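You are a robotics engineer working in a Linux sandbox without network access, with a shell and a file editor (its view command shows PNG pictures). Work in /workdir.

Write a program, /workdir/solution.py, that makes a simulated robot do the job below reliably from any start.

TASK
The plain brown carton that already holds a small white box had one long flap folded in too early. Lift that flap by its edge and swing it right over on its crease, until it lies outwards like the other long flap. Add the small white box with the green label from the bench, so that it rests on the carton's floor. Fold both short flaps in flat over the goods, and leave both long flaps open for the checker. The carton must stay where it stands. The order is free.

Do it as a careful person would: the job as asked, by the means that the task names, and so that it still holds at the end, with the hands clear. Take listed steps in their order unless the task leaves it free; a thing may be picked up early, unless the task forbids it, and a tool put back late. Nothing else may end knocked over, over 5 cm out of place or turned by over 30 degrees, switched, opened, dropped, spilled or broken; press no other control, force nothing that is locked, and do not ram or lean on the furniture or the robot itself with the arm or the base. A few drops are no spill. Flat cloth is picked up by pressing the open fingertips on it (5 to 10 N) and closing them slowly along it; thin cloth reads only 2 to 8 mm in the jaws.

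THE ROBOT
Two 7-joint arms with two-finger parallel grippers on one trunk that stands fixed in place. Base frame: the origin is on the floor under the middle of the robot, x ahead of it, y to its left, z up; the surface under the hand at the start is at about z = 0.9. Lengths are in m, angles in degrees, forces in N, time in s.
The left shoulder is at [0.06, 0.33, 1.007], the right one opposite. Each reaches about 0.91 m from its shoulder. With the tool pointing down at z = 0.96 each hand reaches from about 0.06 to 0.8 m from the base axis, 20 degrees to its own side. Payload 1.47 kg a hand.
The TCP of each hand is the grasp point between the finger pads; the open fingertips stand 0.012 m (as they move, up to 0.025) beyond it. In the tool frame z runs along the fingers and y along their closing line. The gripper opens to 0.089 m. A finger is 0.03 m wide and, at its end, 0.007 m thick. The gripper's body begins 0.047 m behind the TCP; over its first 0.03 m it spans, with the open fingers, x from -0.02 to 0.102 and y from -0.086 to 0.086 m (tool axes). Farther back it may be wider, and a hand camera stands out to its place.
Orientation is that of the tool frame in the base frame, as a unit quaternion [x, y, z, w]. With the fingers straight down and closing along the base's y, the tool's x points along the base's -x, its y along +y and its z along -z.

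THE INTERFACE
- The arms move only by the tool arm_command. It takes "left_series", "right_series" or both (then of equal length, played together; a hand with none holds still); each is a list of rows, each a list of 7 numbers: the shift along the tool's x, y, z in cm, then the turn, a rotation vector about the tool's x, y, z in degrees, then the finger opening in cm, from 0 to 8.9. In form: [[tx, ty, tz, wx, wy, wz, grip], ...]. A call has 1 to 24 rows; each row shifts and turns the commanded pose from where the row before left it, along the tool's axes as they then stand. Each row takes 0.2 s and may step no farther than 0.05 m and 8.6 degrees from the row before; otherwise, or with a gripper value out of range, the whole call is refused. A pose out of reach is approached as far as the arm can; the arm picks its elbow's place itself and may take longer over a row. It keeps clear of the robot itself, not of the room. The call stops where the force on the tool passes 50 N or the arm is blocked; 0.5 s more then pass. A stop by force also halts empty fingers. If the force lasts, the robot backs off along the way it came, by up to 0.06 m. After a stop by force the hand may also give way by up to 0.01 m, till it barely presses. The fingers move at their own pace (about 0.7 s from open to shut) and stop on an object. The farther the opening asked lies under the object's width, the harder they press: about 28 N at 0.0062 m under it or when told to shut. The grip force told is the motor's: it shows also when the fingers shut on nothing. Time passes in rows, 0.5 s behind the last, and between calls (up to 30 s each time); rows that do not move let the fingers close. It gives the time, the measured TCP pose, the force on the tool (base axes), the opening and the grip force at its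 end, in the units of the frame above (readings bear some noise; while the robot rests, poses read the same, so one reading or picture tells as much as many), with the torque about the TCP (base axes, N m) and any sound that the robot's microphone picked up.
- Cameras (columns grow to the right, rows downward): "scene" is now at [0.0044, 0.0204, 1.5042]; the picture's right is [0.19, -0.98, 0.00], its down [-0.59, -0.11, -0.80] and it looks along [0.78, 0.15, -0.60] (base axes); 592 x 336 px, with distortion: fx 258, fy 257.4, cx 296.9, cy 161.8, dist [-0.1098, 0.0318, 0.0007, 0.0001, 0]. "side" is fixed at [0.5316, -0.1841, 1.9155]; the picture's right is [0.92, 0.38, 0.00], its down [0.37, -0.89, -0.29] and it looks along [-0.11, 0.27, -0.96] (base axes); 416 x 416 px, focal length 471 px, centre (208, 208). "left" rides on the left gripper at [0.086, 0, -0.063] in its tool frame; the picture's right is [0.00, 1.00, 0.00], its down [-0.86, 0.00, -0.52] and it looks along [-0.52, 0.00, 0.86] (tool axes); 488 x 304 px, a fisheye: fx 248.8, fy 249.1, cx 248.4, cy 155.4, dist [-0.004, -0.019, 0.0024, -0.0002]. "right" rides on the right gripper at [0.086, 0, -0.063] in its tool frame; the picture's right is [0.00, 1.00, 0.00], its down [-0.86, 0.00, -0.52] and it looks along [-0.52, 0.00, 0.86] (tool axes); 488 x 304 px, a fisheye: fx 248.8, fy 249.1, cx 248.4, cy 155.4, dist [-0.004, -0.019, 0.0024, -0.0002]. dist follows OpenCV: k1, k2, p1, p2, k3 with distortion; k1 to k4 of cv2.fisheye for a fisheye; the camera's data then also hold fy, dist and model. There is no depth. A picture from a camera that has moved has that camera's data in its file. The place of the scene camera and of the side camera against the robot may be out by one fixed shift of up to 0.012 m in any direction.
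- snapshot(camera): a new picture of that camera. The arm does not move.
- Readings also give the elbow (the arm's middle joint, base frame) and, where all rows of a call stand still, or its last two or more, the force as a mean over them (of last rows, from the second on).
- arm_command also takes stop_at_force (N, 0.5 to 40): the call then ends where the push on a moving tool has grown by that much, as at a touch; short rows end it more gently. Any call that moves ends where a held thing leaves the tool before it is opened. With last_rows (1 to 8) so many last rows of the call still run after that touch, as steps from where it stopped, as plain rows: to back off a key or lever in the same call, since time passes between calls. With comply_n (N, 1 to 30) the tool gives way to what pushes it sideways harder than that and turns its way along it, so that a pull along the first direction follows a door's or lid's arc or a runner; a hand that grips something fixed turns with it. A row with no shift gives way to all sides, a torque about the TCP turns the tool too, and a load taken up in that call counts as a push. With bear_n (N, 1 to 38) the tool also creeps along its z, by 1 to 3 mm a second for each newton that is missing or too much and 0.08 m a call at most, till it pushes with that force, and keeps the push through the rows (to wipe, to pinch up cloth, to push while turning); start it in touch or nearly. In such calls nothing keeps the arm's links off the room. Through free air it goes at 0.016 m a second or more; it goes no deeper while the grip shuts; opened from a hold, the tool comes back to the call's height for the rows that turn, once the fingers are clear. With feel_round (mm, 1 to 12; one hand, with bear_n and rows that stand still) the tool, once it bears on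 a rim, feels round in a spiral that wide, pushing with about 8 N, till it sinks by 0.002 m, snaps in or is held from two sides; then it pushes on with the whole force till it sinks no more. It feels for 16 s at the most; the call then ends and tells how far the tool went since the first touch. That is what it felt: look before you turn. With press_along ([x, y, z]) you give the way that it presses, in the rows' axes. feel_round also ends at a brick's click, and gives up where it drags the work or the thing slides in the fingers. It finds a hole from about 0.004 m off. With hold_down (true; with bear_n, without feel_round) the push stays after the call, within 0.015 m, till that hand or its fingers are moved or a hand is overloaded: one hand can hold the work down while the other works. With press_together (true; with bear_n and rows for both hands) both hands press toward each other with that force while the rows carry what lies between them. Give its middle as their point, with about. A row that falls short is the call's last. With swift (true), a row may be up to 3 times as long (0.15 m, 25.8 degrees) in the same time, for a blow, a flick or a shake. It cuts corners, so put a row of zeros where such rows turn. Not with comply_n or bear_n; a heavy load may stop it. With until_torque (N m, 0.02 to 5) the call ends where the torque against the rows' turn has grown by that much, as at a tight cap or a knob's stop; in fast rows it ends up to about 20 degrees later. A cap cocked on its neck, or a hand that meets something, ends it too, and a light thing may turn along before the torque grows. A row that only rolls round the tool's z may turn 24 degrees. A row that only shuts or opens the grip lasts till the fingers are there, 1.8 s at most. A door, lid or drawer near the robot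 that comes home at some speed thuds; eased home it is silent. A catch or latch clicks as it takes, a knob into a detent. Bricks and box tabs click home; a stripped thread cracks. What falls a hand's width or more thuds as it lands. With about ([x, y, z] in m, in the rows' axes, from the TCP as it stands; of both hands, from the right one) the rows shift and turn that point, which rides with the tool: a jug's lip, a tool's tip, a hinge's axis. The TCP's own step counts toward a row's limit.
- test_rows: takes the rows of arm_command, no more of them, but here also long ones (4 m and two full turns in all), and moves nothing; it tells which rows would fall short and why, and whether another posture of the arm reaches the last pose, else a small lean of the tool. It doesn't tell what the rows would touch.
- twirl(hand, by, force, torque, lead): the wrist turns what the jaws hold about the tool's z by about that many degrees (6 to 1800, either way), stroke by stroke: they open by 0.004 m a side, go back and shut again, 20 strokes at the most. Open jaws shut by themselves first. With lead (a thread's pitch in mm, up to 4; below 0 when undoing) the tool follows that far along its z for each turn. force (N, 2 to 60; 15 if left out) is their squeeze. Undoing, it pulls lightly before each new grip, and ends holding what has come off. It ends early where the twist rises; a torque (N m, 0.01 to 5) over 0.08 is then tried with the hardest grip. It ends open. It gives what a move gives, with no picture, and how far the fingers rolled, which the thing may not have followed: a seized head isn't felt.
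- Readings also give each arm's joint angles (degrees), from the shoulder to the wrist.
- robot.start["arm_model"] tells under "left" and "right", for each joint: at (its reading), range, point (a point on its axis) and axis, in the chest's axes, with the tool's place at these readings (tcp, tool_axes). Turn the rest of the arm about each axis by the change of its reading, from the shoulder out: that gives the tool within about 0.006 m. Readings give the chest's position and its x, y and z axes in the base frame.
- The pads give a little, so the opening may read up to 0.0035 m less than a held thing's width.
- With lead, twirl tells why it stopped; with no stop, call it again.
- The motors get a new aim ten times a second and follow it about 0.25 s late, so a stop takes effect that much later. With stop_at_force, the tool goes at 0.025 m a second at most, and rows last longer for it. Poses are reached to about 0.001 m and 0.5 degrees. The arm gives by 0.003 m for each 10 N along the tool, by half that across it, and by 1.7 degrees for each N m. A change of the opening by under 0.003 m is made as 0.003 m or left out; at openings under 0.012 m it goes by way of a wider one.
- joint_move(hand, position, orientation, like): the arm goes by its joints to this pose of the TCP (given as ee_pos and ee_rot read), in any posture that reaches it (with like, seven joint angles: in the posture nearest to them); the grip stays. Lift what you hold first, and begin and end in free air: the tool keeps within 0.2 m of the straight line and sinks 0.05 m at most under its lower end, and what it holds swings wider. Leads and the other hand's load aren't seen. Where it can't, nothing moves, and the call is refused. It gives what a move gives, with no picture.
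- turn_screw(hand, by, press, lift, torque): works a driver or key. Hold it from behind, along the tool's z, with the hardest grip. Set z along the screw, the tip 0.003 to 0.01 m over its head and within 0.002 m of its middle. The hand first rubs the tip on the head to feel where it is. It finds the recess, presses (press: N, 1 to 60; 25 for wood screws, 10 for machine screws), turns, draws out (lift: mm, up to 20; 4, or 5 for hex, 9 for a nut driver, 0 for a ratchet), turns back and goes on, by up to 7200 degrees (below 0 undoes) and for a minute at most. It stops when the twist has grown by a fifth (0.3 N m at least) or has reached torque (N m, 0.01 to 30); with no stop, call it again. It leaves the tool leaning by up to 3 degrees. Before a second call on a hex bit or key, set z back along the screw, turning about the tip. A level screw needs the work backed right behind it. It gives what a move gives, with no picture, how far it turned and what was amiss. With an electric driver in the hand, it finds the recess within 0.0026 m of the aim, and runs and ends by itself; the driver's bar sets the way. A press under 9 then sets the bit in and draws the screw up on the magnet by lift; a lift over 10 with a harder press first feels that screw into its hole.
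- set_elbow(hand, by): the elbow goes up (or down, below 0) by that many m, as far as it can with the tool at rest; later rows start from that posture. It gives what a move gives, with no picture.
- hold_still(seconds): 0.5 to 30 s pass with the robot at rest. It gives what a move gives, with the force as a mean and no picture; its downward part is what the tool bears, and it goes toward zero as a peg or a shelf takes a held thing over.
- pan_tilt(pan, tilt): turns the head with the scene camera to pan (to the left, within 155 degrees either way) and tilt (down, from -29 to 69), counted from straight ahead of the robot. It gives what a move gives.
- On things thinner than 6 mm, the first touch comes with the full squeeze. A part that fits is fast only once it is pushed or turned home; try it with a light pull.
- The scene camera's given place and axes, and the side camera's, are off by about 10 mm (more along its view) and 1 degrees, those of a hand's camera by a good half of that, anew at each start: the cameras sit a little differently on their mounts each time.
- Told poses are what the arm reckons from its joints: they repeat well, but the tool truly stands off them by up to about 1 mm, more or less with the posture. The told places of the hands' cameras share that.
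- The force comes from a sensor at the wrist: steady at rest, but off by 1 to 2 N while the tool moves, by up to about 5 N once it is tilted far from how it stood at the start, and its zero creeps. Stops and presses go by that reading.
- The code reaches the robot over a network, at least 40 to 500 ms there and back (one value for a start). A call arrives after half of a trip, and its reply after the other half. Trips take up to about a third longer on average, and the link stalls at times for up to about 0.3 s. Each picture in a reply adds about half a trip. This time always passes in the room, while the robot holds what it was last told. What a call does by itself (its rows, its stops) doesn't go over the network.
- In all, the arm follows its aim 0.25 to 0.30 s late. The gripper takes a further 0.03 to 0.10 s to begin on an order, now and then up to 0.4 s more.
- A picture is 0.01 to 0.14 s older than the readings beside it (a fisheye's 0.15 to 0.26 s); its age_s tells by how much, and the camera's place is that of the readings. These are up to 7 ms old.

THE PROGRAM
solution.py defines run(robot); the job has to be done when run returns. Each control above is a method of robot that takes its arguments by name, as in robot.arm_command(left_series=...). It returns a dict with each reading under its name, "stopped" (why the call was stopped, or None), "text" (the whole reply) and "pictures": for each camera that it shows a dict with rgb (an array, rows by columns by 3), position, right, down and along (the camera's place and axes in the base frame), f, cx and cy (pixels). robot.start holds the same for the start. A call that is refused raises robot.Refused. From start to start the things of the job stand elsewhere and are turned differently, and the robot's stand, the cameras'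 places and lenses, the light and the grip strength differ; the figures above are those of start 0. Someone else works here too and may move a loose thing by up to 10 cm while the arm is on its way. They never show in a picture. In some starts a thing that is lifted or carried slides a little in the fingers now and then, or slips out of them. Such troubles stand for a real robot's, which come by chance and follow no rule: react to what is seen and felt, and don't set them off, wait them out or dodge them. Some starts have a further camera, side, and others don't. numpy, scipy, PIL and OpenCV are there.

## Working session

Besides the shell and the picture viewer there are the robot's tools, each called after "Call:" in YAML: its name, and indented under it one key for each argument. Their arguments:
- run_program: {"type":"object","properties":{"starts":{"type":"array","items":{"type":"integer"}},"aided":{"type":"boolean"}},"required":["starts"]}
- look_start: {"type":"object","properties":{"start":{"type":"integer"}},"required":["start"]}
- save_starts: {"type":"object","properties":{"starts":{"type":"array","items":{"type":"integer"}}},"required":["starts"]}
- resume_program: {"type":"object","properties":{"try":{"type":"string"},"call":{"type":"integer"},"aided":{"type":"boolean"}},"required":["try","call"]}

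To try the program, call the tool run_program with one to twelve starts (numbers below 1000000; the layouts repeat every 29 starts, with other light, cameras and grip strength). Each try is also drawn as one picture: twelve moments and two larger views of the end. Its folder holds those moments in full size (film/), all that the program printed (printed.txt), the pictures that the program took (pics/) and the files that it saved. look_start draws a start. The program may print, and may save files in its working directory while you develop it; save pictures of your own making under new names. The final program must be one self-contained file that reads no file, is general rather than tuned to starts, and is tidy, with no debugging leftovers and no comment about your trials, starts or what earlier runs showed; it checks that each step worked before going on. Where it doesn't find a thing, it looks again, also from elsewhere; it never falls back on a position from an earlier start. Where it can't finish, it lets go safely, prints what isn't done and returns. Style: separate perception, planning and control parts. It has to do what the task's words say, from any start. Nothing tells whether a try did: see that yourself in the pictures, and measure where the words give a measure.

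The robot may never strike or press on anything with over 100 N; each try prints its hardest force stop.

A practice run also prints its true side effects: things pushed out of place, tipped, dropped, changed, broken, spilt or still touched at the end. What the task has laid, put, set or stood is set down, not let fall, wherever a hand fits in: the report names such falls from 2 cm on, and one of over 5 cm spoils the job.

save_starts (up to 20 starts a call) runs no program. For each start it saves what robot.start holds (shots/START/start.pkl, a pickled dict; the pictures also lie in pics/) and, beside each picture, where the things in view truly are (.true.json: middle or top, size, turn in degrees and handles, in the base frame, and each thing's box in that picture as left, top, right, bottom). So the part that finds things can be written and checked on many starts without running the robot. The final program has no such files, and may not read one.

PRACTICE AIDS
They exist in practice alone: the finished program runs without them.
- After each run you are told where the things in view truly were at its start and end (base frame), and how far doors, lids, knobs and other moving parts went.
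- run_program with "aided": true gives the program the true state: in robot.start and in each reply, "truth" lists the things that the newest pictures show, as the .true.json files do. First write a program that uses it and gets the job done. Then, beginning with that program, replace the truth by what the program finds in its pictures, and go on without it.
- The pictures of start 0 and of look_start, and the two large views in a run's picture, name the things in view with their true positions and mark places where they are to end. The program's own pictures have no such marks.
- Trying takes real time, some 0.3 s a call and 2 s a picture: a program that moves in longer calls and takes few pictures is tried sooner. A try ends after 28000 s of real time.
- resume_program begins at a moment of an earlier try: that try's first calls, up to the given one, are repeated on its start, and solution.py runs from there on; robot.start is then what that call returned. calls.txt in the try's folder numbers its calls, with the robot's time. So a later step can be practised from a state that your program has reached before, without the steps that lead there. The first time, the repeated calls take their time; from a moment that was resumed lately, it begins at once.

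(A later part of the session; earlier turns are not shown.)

Call:
run_program:
  starts: [1,2,3,4,5,6,7,9,10,15,22,27]
  aided: true

```text
start 1: the program ran to its end; ended at 94 s after 55 calls; force stops 0; side effects: none; picture: runs/006_start1/film.png
truly, at the start (base frame, m): order box long back flap middle [0.626, -0.13, 1.023], turned to 21.6 degrees (shut 0.0, open 190.0); box of cable clips middle [0.335, 0.129, 0.925], turned -85.0 degrees; order box inside top [0.58, -0.13, 0.904], turned -90.0 degrees; order box short left flap middle [0.58, 0.011, 1.036], turned to 125.0 degrees (shut 0.0, open 190.0); order box short right flap middle [0.58, -0.271, 1.036], turned to 125.0 degrees (shut 0.0, open 190.0); order box long front flap middle [0.457, -0.13, 1.007], turned to 180.5 degrees (shut 0.0, open 190.0); order box middle [0.58, -0.13, 0.953], turned -90.0 degrees; box of wood screws middle [0.58, -0.19, 0.934], turned -90.0 degrees; staple gun magazine slider middle [0.579, 0.284, 0.916], slid to 0.0 (shut 0.0, open 0.09)
truly, at the end (base frame, m): order box long back flap middle [0.703, -0.13, 1.007], turned to 180.6 degrees (shut 0.0, open 190.0); box of cable clips middle [0.581, -0.077, 0.929], turned -90.0 degrees; order box inside top [0.58, -0.13, 0.904], turned -90.0 degrees; order box short left flap middle [0.58, -0.052, 1.003], turned to -0.0 degrees (shut 0.0, open 190.0); order box short right flap middle [0.58, -0.208, 1.003], turned to -0.0 degrees (shut 0.0, open 190.0); order box middle [0.58, -0.13, 0.953], turned -90.0 degrees; order box long front flap middle [0.457, -0.13, 1.007], turned to 180.9 degrees (shut 0.0, open 190.0); box of wood screws middle [0.58, -0.19, 0.934], turned -90.0 degrees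; stretch film dispenser middle [0.719, 0.213, 0.936], turned -52.0 degrees; staple gun magazine slider middle [0.579, 0.284, 0.916], slid to 0.0 (shut 0.0, open 0.09); tape gun middle [0.688, -0.436, 0.933], turned -112.0 degrees; stretch film dispenser film roll middle [0.779, 0.26, 0.936], turned to -0.0 degrees (shut 0.0, open 360.0); tape gun tape roll middle [0.779, -0.413, 0.928], turned to 0.1 degrees (shut 0.0, open 360.0)
truly, parts that move: order box long back flap turns from 0 (shut) to 190 (open) degrees: 21.6 at the start, 21.6 to 180.6 on the way, 180.6 at the end; order box short left flap turns from 0 (shut) to 190 (open) degrees: 125 at the start, -0 to 125.1 on the way, -0 at the end; order box short right flap turns from 0 (shut) to 190 (open) degrees: 125 at the start, -0 to 125.1 on the way, -0 at the end; order box long front flap turns from 0 (shut) to 190 (open) degrees: 180.5 at the start, 180.5 to 180.9 on the way, 180.9 at the end; staple gun magazine slider slides from 0 (shut) to 90 (open) mm: 0 at the start, 0 to 0 on the way, 0 at the end; staple gun lever turns from 0 (shut) to 22 (open) degrees: -0 at the start, -0 to -0 on the way, -0 at the end; tape gun tape roll turns from 0 (shut) to 360 (open) degrees: 0.1 at the start, 0.1 to 0.1 on the way, 0.1 at the end; tape gun pressure roller turns from 0 (shut) to 360 (open) degrees: -0 at the start, -0 to -0 on the way, -0 at the end

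start 2: the program ran to its end; ended at 98 s after 55 calls; force stops 0; side effects: bench ware tipped; picture: runs/006_start2/film.png
truly, at the start (base frame, m): order box long back flap middle [0.626, -0.13, 1.023], turned to 21.6 degrees (shut 0.0, open 190.0); box of cable clips middle [0.489, 0.336, 0.925], turned 24.0 degrees; order box inside top [0.58, -0.13, 0.904], turned -90.0 degrees; order box short left flap middle [0.58, 0.011, 1.036], turned to 125.0 degrees (shut 0.0, open 190.0); order box short right flap middle [0.58, -0.271, 1.036], turned to 125.0 degrees (shut 0.0, open 190.0); order box long front flap middle [0.457, -0.13, 1.007], turned to 180.5 degrees (shut 0.0, open 190.0); box of wood screws middle [0.58, -0.19, 0.934], turned -90.0 degrees; order box middle [0.58, -0.13, 0.953], turned -90.0 degrees
truly, at the end (base frame, m): order box long back flap middle [0.703, -0.13, 1.007], turned to 181.6 degrees (shut 0.0, open 190.0); box of cable clips middle [0.544, -0.091, 0.949], turned -110.0 degrees; order box inside top [0.58, -0.13, 0.904], turned -90.0 degrees; order box short left flap middle [0.58, 0.028, 1.002], turned to 181.2 degrees (shut 0.0, open 190.0); order box short right flap middle [0.58, -0.208, 1.003], turned to -0.0 degrees (shut 0.0, open 190.0); order box middle [0.58, -0.13, 0.953], turned -90.0 degrees; order box long front flap middle [0.457, -0.13, 1.007], turned to 180.9 degrees (shut 0.0, open 190.0); box of wood screws middle [0.58, -0.19, 0.934], turned -90.0 degrees; stretch film dispenser middle [0.719, 0.213, 0.936], turned -52.0 degrees; staple gun magazine slider middle [0.579, 0.284, 0.916], slid to 0.0 (shut 0.0, open 0.09); tape gun middle [0.688, -0.436, 0.933], turned -112.0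 degrees; stretch film dispenser film roll middle [0.779, 0.26, 0.936], turned to -0.0 degrees (shut 0.0, open 360.0); tape gun tape roll middle [0.779, -0.413, 0.928], turned to 0.1 degrees (shut 0.0, open 360.0)
truly, parts that move: order box long back flap turns from 0 (shut) to 190 (open) degrees: 21.6 at the start, 21.6 to 181.6 on the way, 181.6 at the end; order box short left flap turns from 0 (shut) to 190 (open) degrees: 125 at the start, 125 to 181.2 on the way, 181.2 at the end; order box short right flap turns from 0 (shut) to 190 (open) degrees: 125 at the start, -0 to 125.1 on the way, -0 at the end; order box long front flap turns from 0 (shut) to 190 (open) degrees: 180.5 at the start, 180.5 to 180.9 on the way, 180.9 at the end; staple gun lever turns from 0 (shut) to 22 (open) degrees: -0 at the start, -0 to -0 on the way, -0 at the end; staple gun magazine slider slides from 0 (shut) to 90 (open) mm: 0 at the start, 0 to 0 on the way, 0 at the end; tape gun tape roll turns from 0 (shut) to 360 (open) degrees: 0.1 at the start, 0.1 to 0.1 on the way, 0.1 at the end; tape gun pressure roller turns from 0 (shut) to 360 (open) degrees: -0 at the start, -0 to -0 on the way, -0 at the end

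start 3: the program ran to its end; ended at 109 s after 63 calls; force stops 0; side effects: none; picture: runs/006_start3/film.png
truly, at the start (base frame, m): order box long back flap middle [0.576, -0.08, 1.023], turned to 21.6 degrees (shut 0.0, open 190.0); box of cable clips middle [0.285, 0.066, 0.925], turned 69.0 degrees; order box inside top [0.53, -0.08, 0.904], turned -90.0 degrees; order box short left flap middle [0.53, 0.061, 1.036], turned to 125.0 degrees (shut 0.0, open 190.0); order box short right flap middle [0.53, -0.221, 1.036], turned to 125.0 degrees (shut 0.0, open 190.0); order box long front flap middle [0.407, -0.08, 1.007], turned to 180.5 degrees (shut 0.0, open 190.0); order box middle [0.53, -0.08, 0.953], turned -90.0 degrees; staple gun magazine slider middle [0.529, 0.334, 0.916], slid to 0.0 (shut 0.0, open 0.09); staple gun lever middle [0.548, 0.456, 1.032], turned to -0.0 degrees (shut 0.0, open 22.0); stretch film dispenser middle [0.669, 0.263, 0.936], turned -52.0 degrees; box of wood screws middle [0.53, -0.14, 0.934], turned -90.0 degrees
truly, at the end (base frame, m): order box long back flap middle [0.653, -0.08, 1.007], turned to 181.4 degrees (shut 0.0, open 190.0); box of cable clips middle [0.53, -0.027, 0.929], turned 90.0 degrees; order box inside top [0.53, -0.08, 0.904], turned -90.0 degrees; order box short left flap middle [0.53, -0.002, 1.003], turned to -0.0 degrees (shut 0.0, open 190.0); order box short right flap middle [0.53, -0.158, 1.003], turned to -0.0 degrees (shut 0.0, open 190.0); order box long front flap middle [0.407, -0.08, 1.007], turned to 180.9 degrees (shut 0.0, open 190.0); order box middle [0.53, -0.08, 0.953], turned -90.0 degrees; box of wood screws middle [0.53, -0.14, 0.934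], turned -90.0 degrees; staple gun lever middle [0.548, 0.456, 1.032], turned to -0.0 degrees (shut 0.0, open 22.0); staple gun magazine slider middle [0.529, 0.334, 0.916], slid to 0.0 (shut 0.0, open 0.09); staple gun middle [0.545, 0.436, 0.961], turned -99.0 degrees; stretch film dispenser middle [0.669, 0.263, 0.936], turned -52.0 degrees
truly, parts that move: order box long back flap turns from 0 (shut) to 190 (open) degrees: 21.6 at the start, 21.6 to 181.4 on the way, 181.4 at the end; order box short left flap turns from 0 (shut) to 190 (open) degrees: 125 at the start, -0 to 125.1 on the way, -0 at the end; order box short right flap turns from 0 (shut) to 190 (open) degrees: 125 at the start, -0 to 125.1 on the way, -0 at the end; order box long front flap turns from 0 (shut) to 190 (open) degrees: 180.5 at the start, 180.5 to 180.9 on the way, 180.9 at the end; staple gun magazine slider slides from 0 (shut) to 90 (open) mm: 0 at the start, 0 to 0 on the way, 0 at the end; staple gun lever turns from 0 (shut) to 22 (open) degrees: -0 at the start, -0 to -0 on the way, -0 at the end; tape gun tape roll turns from 0 (shut) to 360 (open) degrees: 0.1 at the start, 0.1 to 0.1 on the way, 0.1 at the end; tape gun pressure roller turns from 0 (shut) to 360 (open) degrees: -0 at the start, -0 to -0 on the way, -0 at the end

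start 4: the program ran to its end; ended at 122 s after 63 calls; force stops 0; side effects: bench ware was dropped, not set down; picture: runs/006_start4/film.png
truly, at the start (base frame, m): order box long back flap middle [0.576, -0.18, 1.023], turned to 21.6 degrees (shut 0.0, open 190.0); box of cable clips middle [0.411, 0.278, 0.925], turned -47.0 degrees; order box inside top [0.53, -0.18, 0.904], turned -90.0 degrees; order box short left flap middle [0.53, -0.039, 1.036], turned to 125.0 degrees (shut 0.0, open 190.0); order box short right flap middle [0.53, -0.321, 1.036], turned to 125.0 degrees (shut 0.0, open 190.0); order box long front flap middle [0.407, -0.18, 1.007], turned to 180.5 degrees (shut 0.0, open 190.0); order box middle [0.53, -0.18, 0.953], turned -90.0 degrees; stretch film dispenser middle [0.669, 0.163, 0.936], turned -52.0 degrees; staple gun magazine slider middle [0.529, 0.234, 0.916], slid to 0.0 (shut 0.0, open 0.09); staple gun lever middle [0.548, 0.356, 1.032], turned to -0.0 degrees (shut 0.0, open 22.0); box of wood screws middle [0.53, -0.24, 0.934], turned -90.0 degrees; staple gun middle [0.545, 0.336, 0.961], turned -99.0 degrees; stretch film dispenser film roll middle [0.729, 0.21, 0.936], turned to -0.0 degrees (shut 0.0, open 360.0)
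truly, at the end (base frame, m): order box long back flap middle [0.653, -0.179, 1.008], turned to 179.8 degrees (shut 0.0, open 190.0); box of cable clips middle [0.513, -0.109, 0.929], turned -91.0 degrees; order box inside top [0.53, -0.179, 0.904], turned -90.0 degrees; order box short left flap middle [0.53, -0.101, 1.003], turned to -0.0 degrees (shut 0.0, open 190.0); order box short right flap middle [0.53, -0.257, 1.003], turned to -0.0 degrees (shut 0.0, open 190.0); order box middle [0.53, -0.179, 0.953], turned -90.0 degrees; order box long front flap middle [0.407, -0.179, 1.007], turned to 181.1 degrees (shut 0.0, open 190.0); box of wood screws middle [0.53, -0.239, 0.934], turned -90.0 degrees; stretch film dispenser middle [0.669, 0.163, 0.936], turned -52.0 degrees; staple gun magazine slider middle [0.529, 0.234, 0.916], slid to 0.0 (shut 0.0, open 0.09); tape gun middle [0.638, -0.486, 0.933], turned -112.0 degrees; stretch film dispenser film roll middle [0.729, 0.21, 0.936], turned to -0.0 degrees (shut 0.0, open 360.0); tape gun tape roll middle [0.729, -0.463, 0.928], turned to 0.1 degrees (shut 0.0, open 360.0)
truly, parts that move: order box long back flap turns from 0 (shut) to 190 (open) degrees: 21.6 at the start, 21.6 to 179.8 on the way, 179.8 at the end; order box short left flap turns from 0 (shut) to 190 (open) degrees: 125 at the start, -0 to 130.2 on the way, -0 at the end; order box short right flap turns from 0 (shut) to 190 (open) degrees: 125 at the start, -0 to 125.1 on the way, -0 at the end; order box long front flap turns from 0 (shut) to 190 (open) degrees: 180.5 at the start, 180.5 to 181.1 on the way, 181.1 at the end; staple gun magazine slider slides from 0 (shut) to 90 (open) mm: 0 at the start, 0 to 0 on the way, 0 at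 the end; staple gun lever turns from 0 (shut) to 22 (open) degrees: -0 at the start, -0 to -0 on the way, -0 at the end; stretch film dispenser film roll turns from 0 (shut) to 360 (open) degrees: -0 at the start, -0 to -0 on the way, -0 at the end; cable reel first socket flap turns from 0 (shut) to 95 (open) degrees: 0 at the start, 0 to 0 on the way, 0 at the end

start 5: the program ran to its end; ended at 95 s after 58 calls; force stops 0; side effects: bench carton front was changed; picture: runs/006_start5/film.png
truly, at the start (base frame, m): order box long back flap middle [0.576, -0.08, 1.023], turned to 21.6 degrees (shut 0.0, open 190.0); box of cable clips middle [0.334, 0.061, 0.925], turned -119.0 degrees; order box inside top [0.53, -0.08, 0.904], turned -90.0 degrees; order box short left flap middle [0.53, 0.061, 1.036], turned to 125.0 degrees (shut 0.0, open 190.0); order box short right flap middle [0.53, -0.221, 1.036], turned to 125.0 degrees (shut 0.0, open 190.0); order box long front flap middle [0.407, -0.08, 1.007], turned to 180.5 degrees (shut 0.0, open 190.0); box of wood screws middle [0.53, -0.14, 0.934], turned -90.0 degrees; order box middle [0.53, -0.08, 0.953], turned -90.0 degrees
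truly, at the end (base frame, m): order box long back flap middle [0.64, -0.073, 1.001], turned to 190.0 degrees (shut 0.0, open 190.0); box of cable clips middle [0.334, 0.061, 0.925], turned -119.0 degrees; order box inside top [0.518, -0.083, 0.904], turned -85.0 degrees; order box short left flap middle [0.511, -0.006, 1.003], turned to -0.0 degrees (shut 0.0, open 190.0); order box short right flap middle [0.525, -0.161, 1.003], turned to -0.0 degrees (shut 0.0, open 190.0); order box long front flap middle [0.396, -0.094, 1.001], turned to 190.0 degrees (shut 0.0, open 190.0); order box middle [0.518, -0.083, 0.953], turned -85.0 degrees; box of wood screws middle [0.522, -0.142, 0.934], turned -85.0 degrees; staple gun lever middle [0.548, 0.456, 1.032], turned to -0.0 degrees (shut 0.0, open 22.0); staple gun magazine slider middle [0.529, 0.334, 0.916], slid to 0.0 (shut 0.0, open 0.09); staple gun middle [0.545, 0.436, 0.961], turned -99.0 degrees; stretch film dispenser middle [0.669, 0.263, 0.936], turned -52.0 degrees
truly, parts that move: order box long back flap turns from 0 (shut) to 190 (open) degrees: 21.6 at the start, 21.6 to 190 on the way, 190 at the end; order box short left flap turns from 0 (shut) to 190 (open) degrees: 125 at the start, -0 to 126.5 on the way, -0 at the end; order box short right flap turns from 0 (shut) to 190 (open) degrees: 125 at the start, -0 to 126.7 on the way, -0 at the end; order box long front flap turns from 0 (shut) to 190 (open) degrees: 180.5 at the start, 167 to 190 on the way, 190 at the end; staple gun lever turns from 0 (shut) to 22 (open) degrees: -0 at the start, -0 to -0 on the way, -0 at the end; staple gun magazine slider slides from 0 (shut) to 90 (open) mm: 0 at the start, 0 to 0 on the way, 0 at the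 end; tape gun tape roll turns from 0 (shut) to 360 (open) degrees: 0.1 at the start, 0.1 to 0.1 on the way, 0.1 at the end; tape gun pressure roller turns from 0 (shut) to 360 (open) degrees: -0 at the start, -0 to -0 on the way, -0 at the end

start 6: the program ran to its end; ended at 98 s after 55 calls; force stops 0; side effects: bench ware tipped; picture: runs/006_start6/film.png
truly, at the start (base frame, m): order box long back flap middle [0.626, -0.13, 1.023], turned to 21.6 degrees (shut 0.0, open 190.0); box of cable clips middle [0.464, 0.347, 0.925], turned 159.0 degrees; order box inside top [0.58, -0.13, 0.904], turned -90.0 degrees; order box short left flap middle [0.58, 0.011, 1.036], turned to 125.0 degrees (shut 0.0, open 190.0); order box short right flap middle [0.58, -0.271, 1.036], turned to 125.0 degrees (shut 0.0, open 190.0); order box long front flap middle [0.457, -0.13, 1.007], turned to 180.5 degrees (shut 0.0, open 190.0); box of wood screws middle [0.58, -0.19, 0.934], turned -90.0 degrees; order box middle [0.58, -0.13, 0.953], turned -90.0 degrees; staple gun magazine slider middle [0.579, 0.284, 0.916], slid to 0.0 (shut 0.0, open 0.09); staple gun lever middle [0.598, 0.406, 1.032], turned to -0.0 degrees (shut 0.0, open 22.0); stretch film dispenser middle [0.719, 0.213, 0.936], turned -52.0 degrees; staple gun middle [0.595, 0.386, 0.961], turned -99.0 degrees
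truly, at the end (base frame, m): order box long back flap middle [0.703, -0.13, 1.008], turned to 180.3 degrees (shut 0.0, open 190.0); box of cable clips middle [0.589, -0.089, 0.949], turned -85.0 degrees; order box inside top [0.58, -0.13, 0.904], turned -90.0 degrees; order box short left flap middle [0.58, 0.028, 1.002], turned to 180.5 degrees (shut 0.0, open 190.0); order box short right flap middle [0.58, -0.208, 1.003], turned to -0.0 degrees (shut 0.0, open 190.0); order box middle [0.58, -0.13, 0.953], turned -90.0 degrees; order box long front flap middle [0.457, -0.13, 1.007], turned to 180.9 degrees (shut 0.0, open 190.0); box of wood screws middle [0.58, -0.19, 0.934], turned -90.0 degrees; stretch film dispenser middle [0.719, 0.213, 0.936], turned -52.0 degrees; staple gun magazine slider middle [0.579, 0.284, 0.916], slid to 0.0 (shut 0.0, open 0.09); tape gun middle [0.688, -0.436, 0.933], turned -112.0 degrees; stretch film dispenser film roll middle [0.779, 0.26, 0.936], turned to -0.0 degrees (shut 0.0, open 360.0); tape gun tape roll middle [0.779, -0.413, 0.928], turned to 0.1 degrees (shut 0.0, open 360.0)
truly, parts that move: order box long back flap turns from 0 (shut) to 190 (open) degrees: 21.6 at the start, 21.6 to 180.3 on the way, 180.3 at the end; order box short left flap turns from 0 (shut) to 190 (open) degrees: 125 at the start, 125 to 180.5 on the way, 180.5 at the end; order box short right flap turns from 0 (shut) to 190 (open) degrees: 125 at the start, -0 to 125.1 on the way, -0 at the end; order box long front flap turns from 0 (shut) to 190 (open) degrees: 180.5 at the start, 180.5 to 180.9 on the way, 180.9 at the end; staple gun magazine slider slides from 0 (shut) to 90 (open) mm: 0 at the start, 0 to 0 on the way, 0 at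 the end; staple gun lever turns from 0 (shut) to 22 (open) degrees: -0 at the start, -0 to -0 on the way, -0 at the end; tape gun tape roll turns from 0 (shut) to 360 (open) degrees: 0.1 at the start, 0.1 to 0.1 on the way, 0.1 at the end; tape gun pressure roller turns from 0 (shut) to 360 (open) degrees: -0 at the start, -0 to -0 on the way, -0 at the end

start 7: the program ran to its end; ended at 94 s after 55 calls; force stops 0; side effects: bench ware tipped; picture: runs/006_start7/film.png
truly, at the start (base frame, m): order box long back flap middle [0.576, -0.18, 1.023], turned to 21.6 degrees (shut 0.0, open 190.0); box of cable clips middle [0.465, 0.153, 0.925], turned -160.0 degrees; order box inside top [0.53, -0.18, 0.904], turned -90.0 degrees; order box short left flap middle [0.53, -0.039, 1.036], turned to 125.0 degrees (shut 0.0, open 190.0); order box short right flap middle [0.53, -0.321, 1.036], turned to 125.0 degrees (shut 0.0, open 190.0); order box long front flap middle [0.407, -0.18, 1.007], turned to 180.5 degrees (shut 0.0, open 190.0); stretch film dispenser middle [0.669, 0.163, 0.936], turned -52.0 degrees; staple gun lever middle [0.548, 0.356, 1.032], turned to -0.0 degrees (shut 0.0, open 22.0); staple gun magazine slider middle [0.529, 0.234, 0.916], slid to 0.0 (shut 0.0, open 0.09); order box middle [0.53, -0.18, 0.953], turned -90.0 degrees; box of wood screws middle [0.53, -0.24, 0.934], turned -90.0 degrees; staple gun middle [0.545, 0.336, 0.961], turned -99.0 degrees; stretch film dispenser film roll middle [0.729, 0.21, 0.936], turned to -0.0 degrees (shut 0.0, open 360.0)
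truly, at the end (base frame, m): order box long back flap middle [0.653, -0.18, 1.007], turned to 181.3 degrees (shut 0.0, open 190.0); box of cable clips middle [0.518, -0.153, 0.949], turned 83.0 degrees; order box inside top [0.53, -0.18, 0.904], turned -90.0 degrees; order box short left flap middle [0.53, -0.022, 1.001], turned to 181.6 degrees (shut 0.0, open 190.0); order box short right flap middle [0.53, -0.258, 1.003], turned to -0.0 degrees (shut 0.0, open 190.0); order box middle [0.53, -0.18, 0.953], turned -90.0 degrees; order box long front flap middle [0.407, -0.18, 1.007], turned to 180.8 degrees (shut 0.0, open 190.0); box of wood screws middle [0.53, -0.24, 0.934], turned -90.0 degrees; stretch film dispenser middle [0.669, 0.163, 0.936], turned -52.0 degrees; staple gun magazine slider middle [0.529, 0.234, 0.916], slid to 0.0 (shut 0.0, open 0.09); tape gun middle [0.638, -0.486, 0.933], turned -112.0 degrees; stretch film dispenser film roll middle [0.729, 0.21, 0.936], turned to -0.0 degrees (shut 0.0, open 360.0); tape gun tape roll middle [0.729, -0.463, 0.928], turned to 0.1 degrees (shut 0.0, open 360.0)
truly, parts that move: order box long back flap turns from 0 (shut) to 190 (open) degrees: 21.6 at the start, 21.6 to 181.3 on the way, 181.3 at the end; order box short left flap turns from 0 (shut) to 190 (open) degrees: 125 at the start, 125 to 181.6 on the way, 181.6 at the end; order box short right flap turns from 0 (shut) to 190 (open) degrees: 125 at the start, -0 to 125.1 on the way, -0 at the end; order box long front flap turns from 0 (shut) to 190 (open) degrees: 180.5 at the start, 180.5 to 180.8 on the way, 180.8 at the end; staple gun lever turns from 0 (shut) to 22 (open) degrees: -0 at the start, -0 to -0 on the way, -0 at the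 end; staple gun magazine slider slides from 0 (shut) to 90 (open) mm: 0 at the start, 0 to 0 on the way, 0 at the end; stretch film dispenser film roll turns from 0 (shut) to 360 (open) degrees: -0 at the start, -0 to -0 on the way, -0 at the end; cable reel first socket flap turns from 0 (shut) to 95 (open) degrees: 0 at the start, 0 to 0 on the way, 0 at the end

start 9: the program ran to its end; ended at 107 s after 58 calls; force stops 0; side effects: none; picture: runs/006_start9/film.png
truly, at the start (base frame, m): order box long back flap middle [0.576, -0.08, 1.023], turned to 21.6 degrees (shut 0.0, open 190.0); box of cable clips middle [0.458, 0.12, 0.925], turned -177.0 degrees; order box inside top [0.53, -0.08, 0.904], turned -90.0 degrees; order box short left flap middle [0.53, 0.061, 1.036], turned to 125.0 degrees (shut 0.0, open 190.0); order box short right flap middle [0.53, -0.221, 1.036], turned to 125.0 degrees (shut 0.0, open 190.0); order box long front flap middle [0.407, -0.08, 1.007], turned to 180.5 degrees (shut 0.0, open 190.0); order box middle [0.53, -0.08, 0.953], turned -90.0 degrees; box of wood screws middle [0.53, -0.14, 0.934], turned -90.0 degrees; staple gun magazine slider middle [0.529, 0.334, 0.916], slid to 0.0 (shut 0.0, open 0.09); stretch film dispenser middle [0.669, 0.263, 0.936], turned -52.0 degrees; staple gun lever middle [0.548, 0.456, 1.032], turned to -0.0 degrees (shut 0.0, open 22.0)
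truly, at the end (base frame, m): order box long back flap middle [0.653, -0.08, 1.008], turned to 179.9 degrees (shut 0.0, open 190.0); box of cable clips middle [0.458, 0.12, 0.925], turned -177.0 degrees; order box inside top [0.53, -0.08, 0.904], turned -90.0 degrees; order box short left flap middle [0.53, 0.078, 0.996], turned to 190.0 degrees (shut 0.0, open 190.0); order box short right flap middle [0.53, -0.158, 1.003], turned to -0.0 degrees (shut 0.0, open 190.0); order box long front flap middle [0.407, -0.08, 1.007], turned to 181.0 degrees (shut 0.0, open 190.0); order box middle [0.53, -0.08, 0.953], turned -90.0 degrees; box of wood screws middle [0.53, -0.14, 0.934], turned -90.0 degrees; staple gun lever middle [0.548, 0.456, 1.032], turned to -0.0 degrees (shut 0.0, open 22.0); staple gun magazine slider middle [0.529, 0.334, 0.916], slid to 0.0 (shut 0.0, open 0.09); staple gun middle [0.545, 0.436, 0.961], turned -99.0 degrees; stretch film dispenser middle [0.669, 0.263, 0.936], turned -52.0 degrees
truly, parts that move: order box long back flap turns from 0 (shut) to 190 (open) degrees: 21.6 at the start, 21.6 to 179.9 on the way, 179.9 at the end; order box short left flap turns from 0 (shut) to 190 (open) degrees: 125 at the start, 125 to 190 on the way, 190 at the end; order box short right flap turns from 0 (shut) to 190 (open) degrees: 125 at the start, -0 to 125.1 on the way, -0 at the end; order box long front flap turns from 0 (shut) to 190 (open) degrees: 180.5 at the start, 180.5 to 181 on the way, 181 at the end; staple gun magazine slider slides from 0 (shut) to 90 (open) mm: 0 at the start, 0 to 0 on the way, 0 at the end; staple gun lever turns from 0 (shut) to 22 (open) degrees: -0 at the start, -0 to -0 on the way, -0 at the end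; tape gun tape roll turns from 0 (shut) to 360 (open) degrees: 0.1 at the start, 0.1 to 0.1 on the way, 0.1 at the end; tape gun pressure roller turns from 0 (shut) to 360 (open) degrees: -0 at the start, -0 to -0 on the way, -0 at the end

start 10: the program ran to its end; ended at 114 s after 63 calls; force stops 0; side effects: none; picture: runs/006_start10/film.png
truly, at the start (base frame, m): order box long back flap middle [0.576, -0.08, 1.023], turned to 21.6 degrees (shut 0.0, open 190.0); box of cable clips middle [0.47, 0.481, 0.925], turned 91.0 degrees; order box inside top [0.53, -0.08, 0.904], turned -90.0 degrees; order box short left flap middle [0.53, 0.061, 1.036], turned to 125.0 degrees (shut 0.0, open 190.0); order box short right flap middle [0.53, -0.221, 1.036], turned to 125.0 degrees (shut 0.0, open 190.0); order box long front flap middle [0.407, -0.08, 1.007], turned to 180.5 degrees (shut 0.0, open 190.0); box of wood screws middle [0.53, -0.14, 0.934], turned -90.0 degrees; order box middle [0.53, -0.08, 0.953], turned -90.0 degrees
truly, at the end (base frame, m): order box long back flap middle [0.653, -0.08, 1.007], turned to 181.3 degrees (shut 0.0, open 190.0); box of cable clips middle [0.53, -0.027, 0.929], turned 90.0 degrees; order box inside top [0.53, -0.08, 0.904], turned -90.0 degrees; order box short left flap middle [0.53, -0.002, 1.003], turned to -0.0 degrees (shut 0.0, open 190.0); order box short right flap middle [0.53, -0.158, 1.003], turned to -0.0 degrees (shut 0.0, open 190.0); order box long front flap middle [0.407, -0.08, 1.007], turned to 180.9 degrees (shut 0.0, open 190.0); order box middle [0.53, -0.08, 0.953], turned -90.0 degrees; box of wood screws middle [0.53, -0.14, 0.934], turned -90.0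 degrees; staple gun lever middle [0.548, 0.456, 1.032], turned to -0.0 degrees (shut 0.0, open 22.0); staple gun magazine slider middle [0.529, 0.334, 0.916], slid to 0.0 (shut 0.0, open 0.09); staple gun middle [0.545, 0.436, 0.961], turned -99.0 degrees; stretch film dispenser middle [0.669, 0.263, 0.936], turned -52.0 degrees
truly, parts that move: order box long back flap turns from 0 (shut) to 190 (open) degrees: 21.6 at the start, 21.6 to 181.3 on the way, 181.3 at the end; order box short left flap turns from 0 (shut) to 190 (open) degrees: 125 at the start, -0 to 125.1 on the way, -0 at the end; order box short right flap turns from 0 (shut) to 190 (open) degrees: 125 at the start, -0 to 125.1 on the way, -0 at the end; order box long front flap turns from 0 (shut) to 190 (open) degrees: 180.5 at the start, 180.5 to 180.9 on the way, 180.9 at the end; staple gun lever turns from 0 (shut) to 22 (open) degrees: -0 at the start, -0 to -0 on the way, -0 at the end; staple gun magazine slider slides from 0 (shut) to 90 (open) mm: 0 at the start, 0 to 0 on the way, 0 at the end; tape gun tape roll turns from 0 (shut) to 360 (open) degrees: 0.1 at the start, 0.1 to 0.1 on the way, 0.1 at the end; tape gun pressure roller turns from 0 (shut) to 360 (open) degrees: -0 at the start, -0 to -0 on the way, -0 at the end

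start 15: the program ran to its end; ended at 95 s after 57 calls; force stops 0; side effects: bench ware tipped; picture: runs/006_start15/film.png
truly, at the start (base frame, m): order box long back flap middle [0.626, -0.18, 1.023], turned to 21.6 degrees (shut 0.0, open 190.0); box of cable clips middle [0.377, 0.073, 0.925], turned 156.0 degrees; order box inside top [0.58, -0.18, 0.904], turned -90.0 degrees; order box short left flap middle [0.58, -0.039, 1.036], turned to 125.0 degrees (shut 0.0, open 190.0); order box short right flap middle [0.58, -0.321, 1.036], turned to 125.0 degrees (shut 0.0, open 190.0); order box long front flap middle [0.457, -0.18, 1.007], turned to 180.5 degrees (shut 0.0, open 190.0); box of wood screws middle [0.58, -0.24, 0.934], turned -90.0 degrees; order box middle [0.58, -0.18, 0.953], turned -90.0 degrees
truly, at the end (base frame, m): order box long back flap middle [0.703, -0.179, 1.007], turned to 181.4 degrees (shut 0.0, open 190.0); box of cable clips middle [0.538, -0.12, 0.949], turned -115.0 degrees; order box inside top [0.579, -0.18, 0.904], turned -90.0 degrees; order box short left flap middle [0.579, -0.022, 1.002], turned to 181.0 degrees (shut 0.0, open 190.0); order box short right flap middle [0.58, -0.258, 1.003], turned to -0.0 degrees (shut 0.0, open 190.0); order box middle [0.579, -0.18, 0.953], turned -90.0 degrees; order box long front flap middle [0.456, -0.181, 1.007], turned to 180.9 degrees (shut 0.0, open 190.0); box of wood screws middle [0.58, -0.24, 0.934], turned -90.0 degrees; stretch film dispenser middle [0.719, 0.163, 0.936], turned -52.0 degrees; staple gun magazine slider middle [0.579, 0.234, 0.916], slid to 0.0 (shut 0.0, open 0.09); stretch film dispenser film roll middle [0.779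, 0.21, 0.936], turned to -0.0 degrees (shut 0.0, open 360.0); tape gun middle [0.688, -0.486, 0.933], turned -112.0 degrees; staple gun lever middle [0.598, 0.356, 1.032], turned to -0.0 degrees (shut 0.0, open 22.0); staple gun middle [0.595, 0.336, 0.961], turned -99.0 degrees; tape gun tape roll middle [0.779, -0.463, 0.928], turned to 0.1 degrees (shut 0.0, open 360.0)
truly, parts that move: order box long back flap turns from 0 (shut) to 190 (open) degrees: 21.6 at the start, 21.6 to 181.4 on the way, 181.4 at the end; order box short left flap turns from 0 (shut) to 190 (open) degrees: 125 at the start, 125 to 181 on the way, 181 at the end; order box short right flap turns from 0 (shut) to 190 (open) degrees: 125 at the start, -0 to 125.1 on the way, -0 at the end; order box long front flap turns from 0 (shut) to 190 (open) degrees: 180.5 at the start, 180.5 to 180.9 on the way, 180.9 at the end; staple gun lever turns from 0 (shut) to 22 (open) degrees: -0 at the start, -0 to -0 on the way, -0 at the end; staple gun magazine slider slides from 0 (shut) to 90 (open) mm: 0 at the start, 0 to 0 on the way, 0 at the end; tape gun tape roll turns from 0 (shut) to 360 (open) degrees: 0.1 at the start, 0.1 to 0.1 on the way, 0.1 at the end; tape gun pressure roller turns from 0 (shut) to 360 (open) degrees: -0 at the start, -0 to -0 on the way, -0 at the end

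start 22: the program ran to its end; ended at 84 s after 54 calls; force stops 0; side effects: none; picture: runs/006_start22/film.png
truly, at the start (base frame, m): order box long back flap middle [0.676, -0.03, 1.023], turned to 21.6 degrees (shut 0.0, open 190.0); box of cable clips middle [0.499, 0.203, 0.925], turned 76.0 degrees; order box short left flap middle [0.63, 0.111, 1.036], turned to 125.0 degrees (shut 0.0, open 190.0); order box short right flap middle [0.63, -0.171, 1.036], turned to 125.0 degrees (shut 0.0, open 190.0); order box long front flap middle [0.507, -0.03, 1.007], turned to 180.5 degrees (shut 0.0, open 190.0); order box middle [0.63, -0.03, 0.953], turned -90.0 degrees; box of wood screws middle [0.63, -0.09, 0.934], turned -90.0 degrees
truly, at the end (base frame, m): order box long back flap middle [0.752, -0.03, 1.02], turned to 163.0 degrees (shut 0.0, open 190.0); box of cable clips middle [0.63, 0.022, 0.929], turned 90.0 degrees; order box short left flap middle [0.63, 0.048, 1.003], turned to -0.0 degrees (shut 0.0, open 190.0); order box short right flap middle [0.63, -0.108, 1.003], turned to -0.0 degrees (shut 0.0, open 190.0); order box long front flap middle [0.507, -0.03, 1.007], turned to 180.9 degrees (shut 0.0, open 190.0); order box middle [0.63, -0.03, 0.953], turned -90.0 degrees; box of wood screws middle [0.63, -0.09, 0.934], turned -90.0 degrees; tape gun middle [0.738, -0.336, 0.933], turned -112.0 degrees; stretch film dispenser middle [0.769, 0.313, 0.936], turned -52.0 degrees; tape gun tape roll middle [0.829, -0.313, 0.928], turned to 0.1 degrees (shut 0.0, open 360.0); tape gun pressure roller middle [0.753, -0.404, 0.936], turned to -0.0 degrees (shut 0.0, open 360.0); staple gun magazine slider middle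 [0.629, 0.384, 0.916], slid to 0.0 (shut 0.0, open 0.09); stretch film dispenser film roll middle [0.829, 0.36, 0.936], turned to -0.0 degrees (shut 0.0, open 360.0); tape gun tape roll middle [0.598, -0.488, 0.928], turned to 0.1 degrees (shut 0.0, open 360.0)
truly, parts that move: order box long back flap turns from 0 (shut) to 190 (open) degrees: 21.6 at the start, 21.6 to 163 on the way, 163 at the end; order box short left flap turns from 0 (shut) to 190 (open) degrees: 125 at the start, -0 to 125 on the way, -0 at the end; order box short right flap turns from 0 (shut) to 190 (open) degrees: 125 at the start, -0 to 125.1 on the way, -0 at the end; order box long front flap turns from 0 (shut) to 190 (open) degrees: 180.5 at the start, 180.5 to 180.9 on the way, 180.9 at the end; staple gun lever turns from 0 (shut) to 22 (open) degrees: -0 at the start, -0 to -0 on the way, -0 at the end; staple gun magazine slider slides from 0 (shut) to 90 (open) mm: 0 at the start, 0 to 0 on the way, 0 at the end; tape gun tape roll turns from 0 (shut) to 360 (open) degrees: 0.1 at the start, 0.1 to 0.1 on the way, 0.1 at the end; tape gun pressure roller turns from 0 (shut) to 360 (open) degrees: -0 at the start, -0 to -0 on the way, -0 at the end

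start 27: the program ran to its end; ended at 90 s after 55 calls; force stops 0; side effects: bench ware tipped; picture: runs/006_start27/film.png
truly, at the start (base frame, m): order box long back flap middle [0.626, -0.13, 1.023], turned to 21.6 degrees (shut 0.0, open 190.0); box of cable clips middle [0.517, 0.213, 0.925], turned -28.0 degrees; order box inside top [0.58, -0.13, 0.904], turned -90.0 degrees; order box short left flap middle [0.58, 0.011, 1.036], turned to 125.0 degrees (shut 0.0, open 190.0); order box short right flap middle [0.58, -0.271, 1.036], turned to 125.0 degrees (shut 0.0, open 190.0); order box long front flap middle [0.457, -0.13, 1.007], turned to 180.5 degrees (shut 0.0, open 190.0); order box middle [0.58, -0.13, 0.953], turned -90.0 degrees; staple gun magazine slider middle [0.579, 0.284, 0.916], slid to 0.0 (shut 0.0, open 0.09); stretch film dispenser middle [0.719, 0.213, 0.936], turned -52.0 degrees; box of wood screws middle [0.58, -0.19, 0.934], turned -90.0 degrees; staple gun lever middle [0.598, 0.406, 1.032], turned to -0.0 degrees (shut 0.0, open 22.0); staple gun middle [0.595, 0.386, 0.961], turned -99.0 degrees
truly, at the end (base frame, m): order box long back flap middle [0.703, -0.13, 1.008], turned to 179.8 degrees (shut 0.0, open 190.0); box of cable clips middle [0.585, -0.086, 0.949], turned 93.0 degrees; order box inside top [0.58, -0.13, 0.904], turned -90.0 degrees; order box short left flap middle [0.58, 0.028, 1.002], turned to 181.3 degrees (shut 0.0, open 190.0); order box short right flap middle [0.58, -0.208, 1.003], turned to -0.0 degrees (shut 0.0, open 190.0); order box middle [0.58, -0.13, 0.953], turned -90.0 degrees; order box long front flap middle [0.457, -0.13, 1.007], turned to 180.8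 degrees (shut 0.0, open 190.0); box of wood screws middle [0.58, -0.19, 0.934], turned -90.0 degrees; stretch film dispenser middle [0.719, 0.213, 0.936], turned -52.0 degrees; staple gun magazine slider middle [0.579, 0.284, 0.916], slid to 0.0 (shut 0.0, open 0.09); tape gun middle [0.688, -0.436, 0.933], turned -112.0 degrees; stretch film dispenser film roll middle [0.779, 0.26, 0.936], turned to -0.0 degrees (shut 0.0, open 360.0); tape gun tape roll middle [0.779, -0.413, 0.928], turned to 0.1 degrees (shut 0.0, open 360.0)
truly, parts that move: order box long back flap turns from 0 (shut) to 190 (open) degrees: 21.6 at the start, 21.6 to 179.8 on the way, 179.8 at the end; order box short left flap turns from 0 (shut) to 190 (open) degrees: 125 at the start, 125 to 181.3 on the way, 181.3 at the end; order box short right flap turns from 0 (shut) to 190 (open) degrees: 125 at the start, -0 to 125.1 on the way, -0 at the end; order box long front flap turns from 0 (shut) to 190 (open) degrees: 180.5 at the start, 180.5 to 180.8 on the way, 180.8 at the end; staple gun magazine slider slides from 0 (shut) to 90 (open) mm: 0 at the start, 0 to 0 on the way, 0 at the end; staple gun lever turns from 0 (shut) to 22 (open) degrees: -0 at the start, -0 to -0 on the way, -0 at the end; tape gun tape roll turns from 0 (shut) to 360 (open) degrees: 0.1 at the start, 0.1 to 0.1 on the way, 0.1 at the end; tape gun pressure roller turns from 0 (shut) to 360 (open) degrees: -0 at the start, -0 to -0 on the way, -0 at the end
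```

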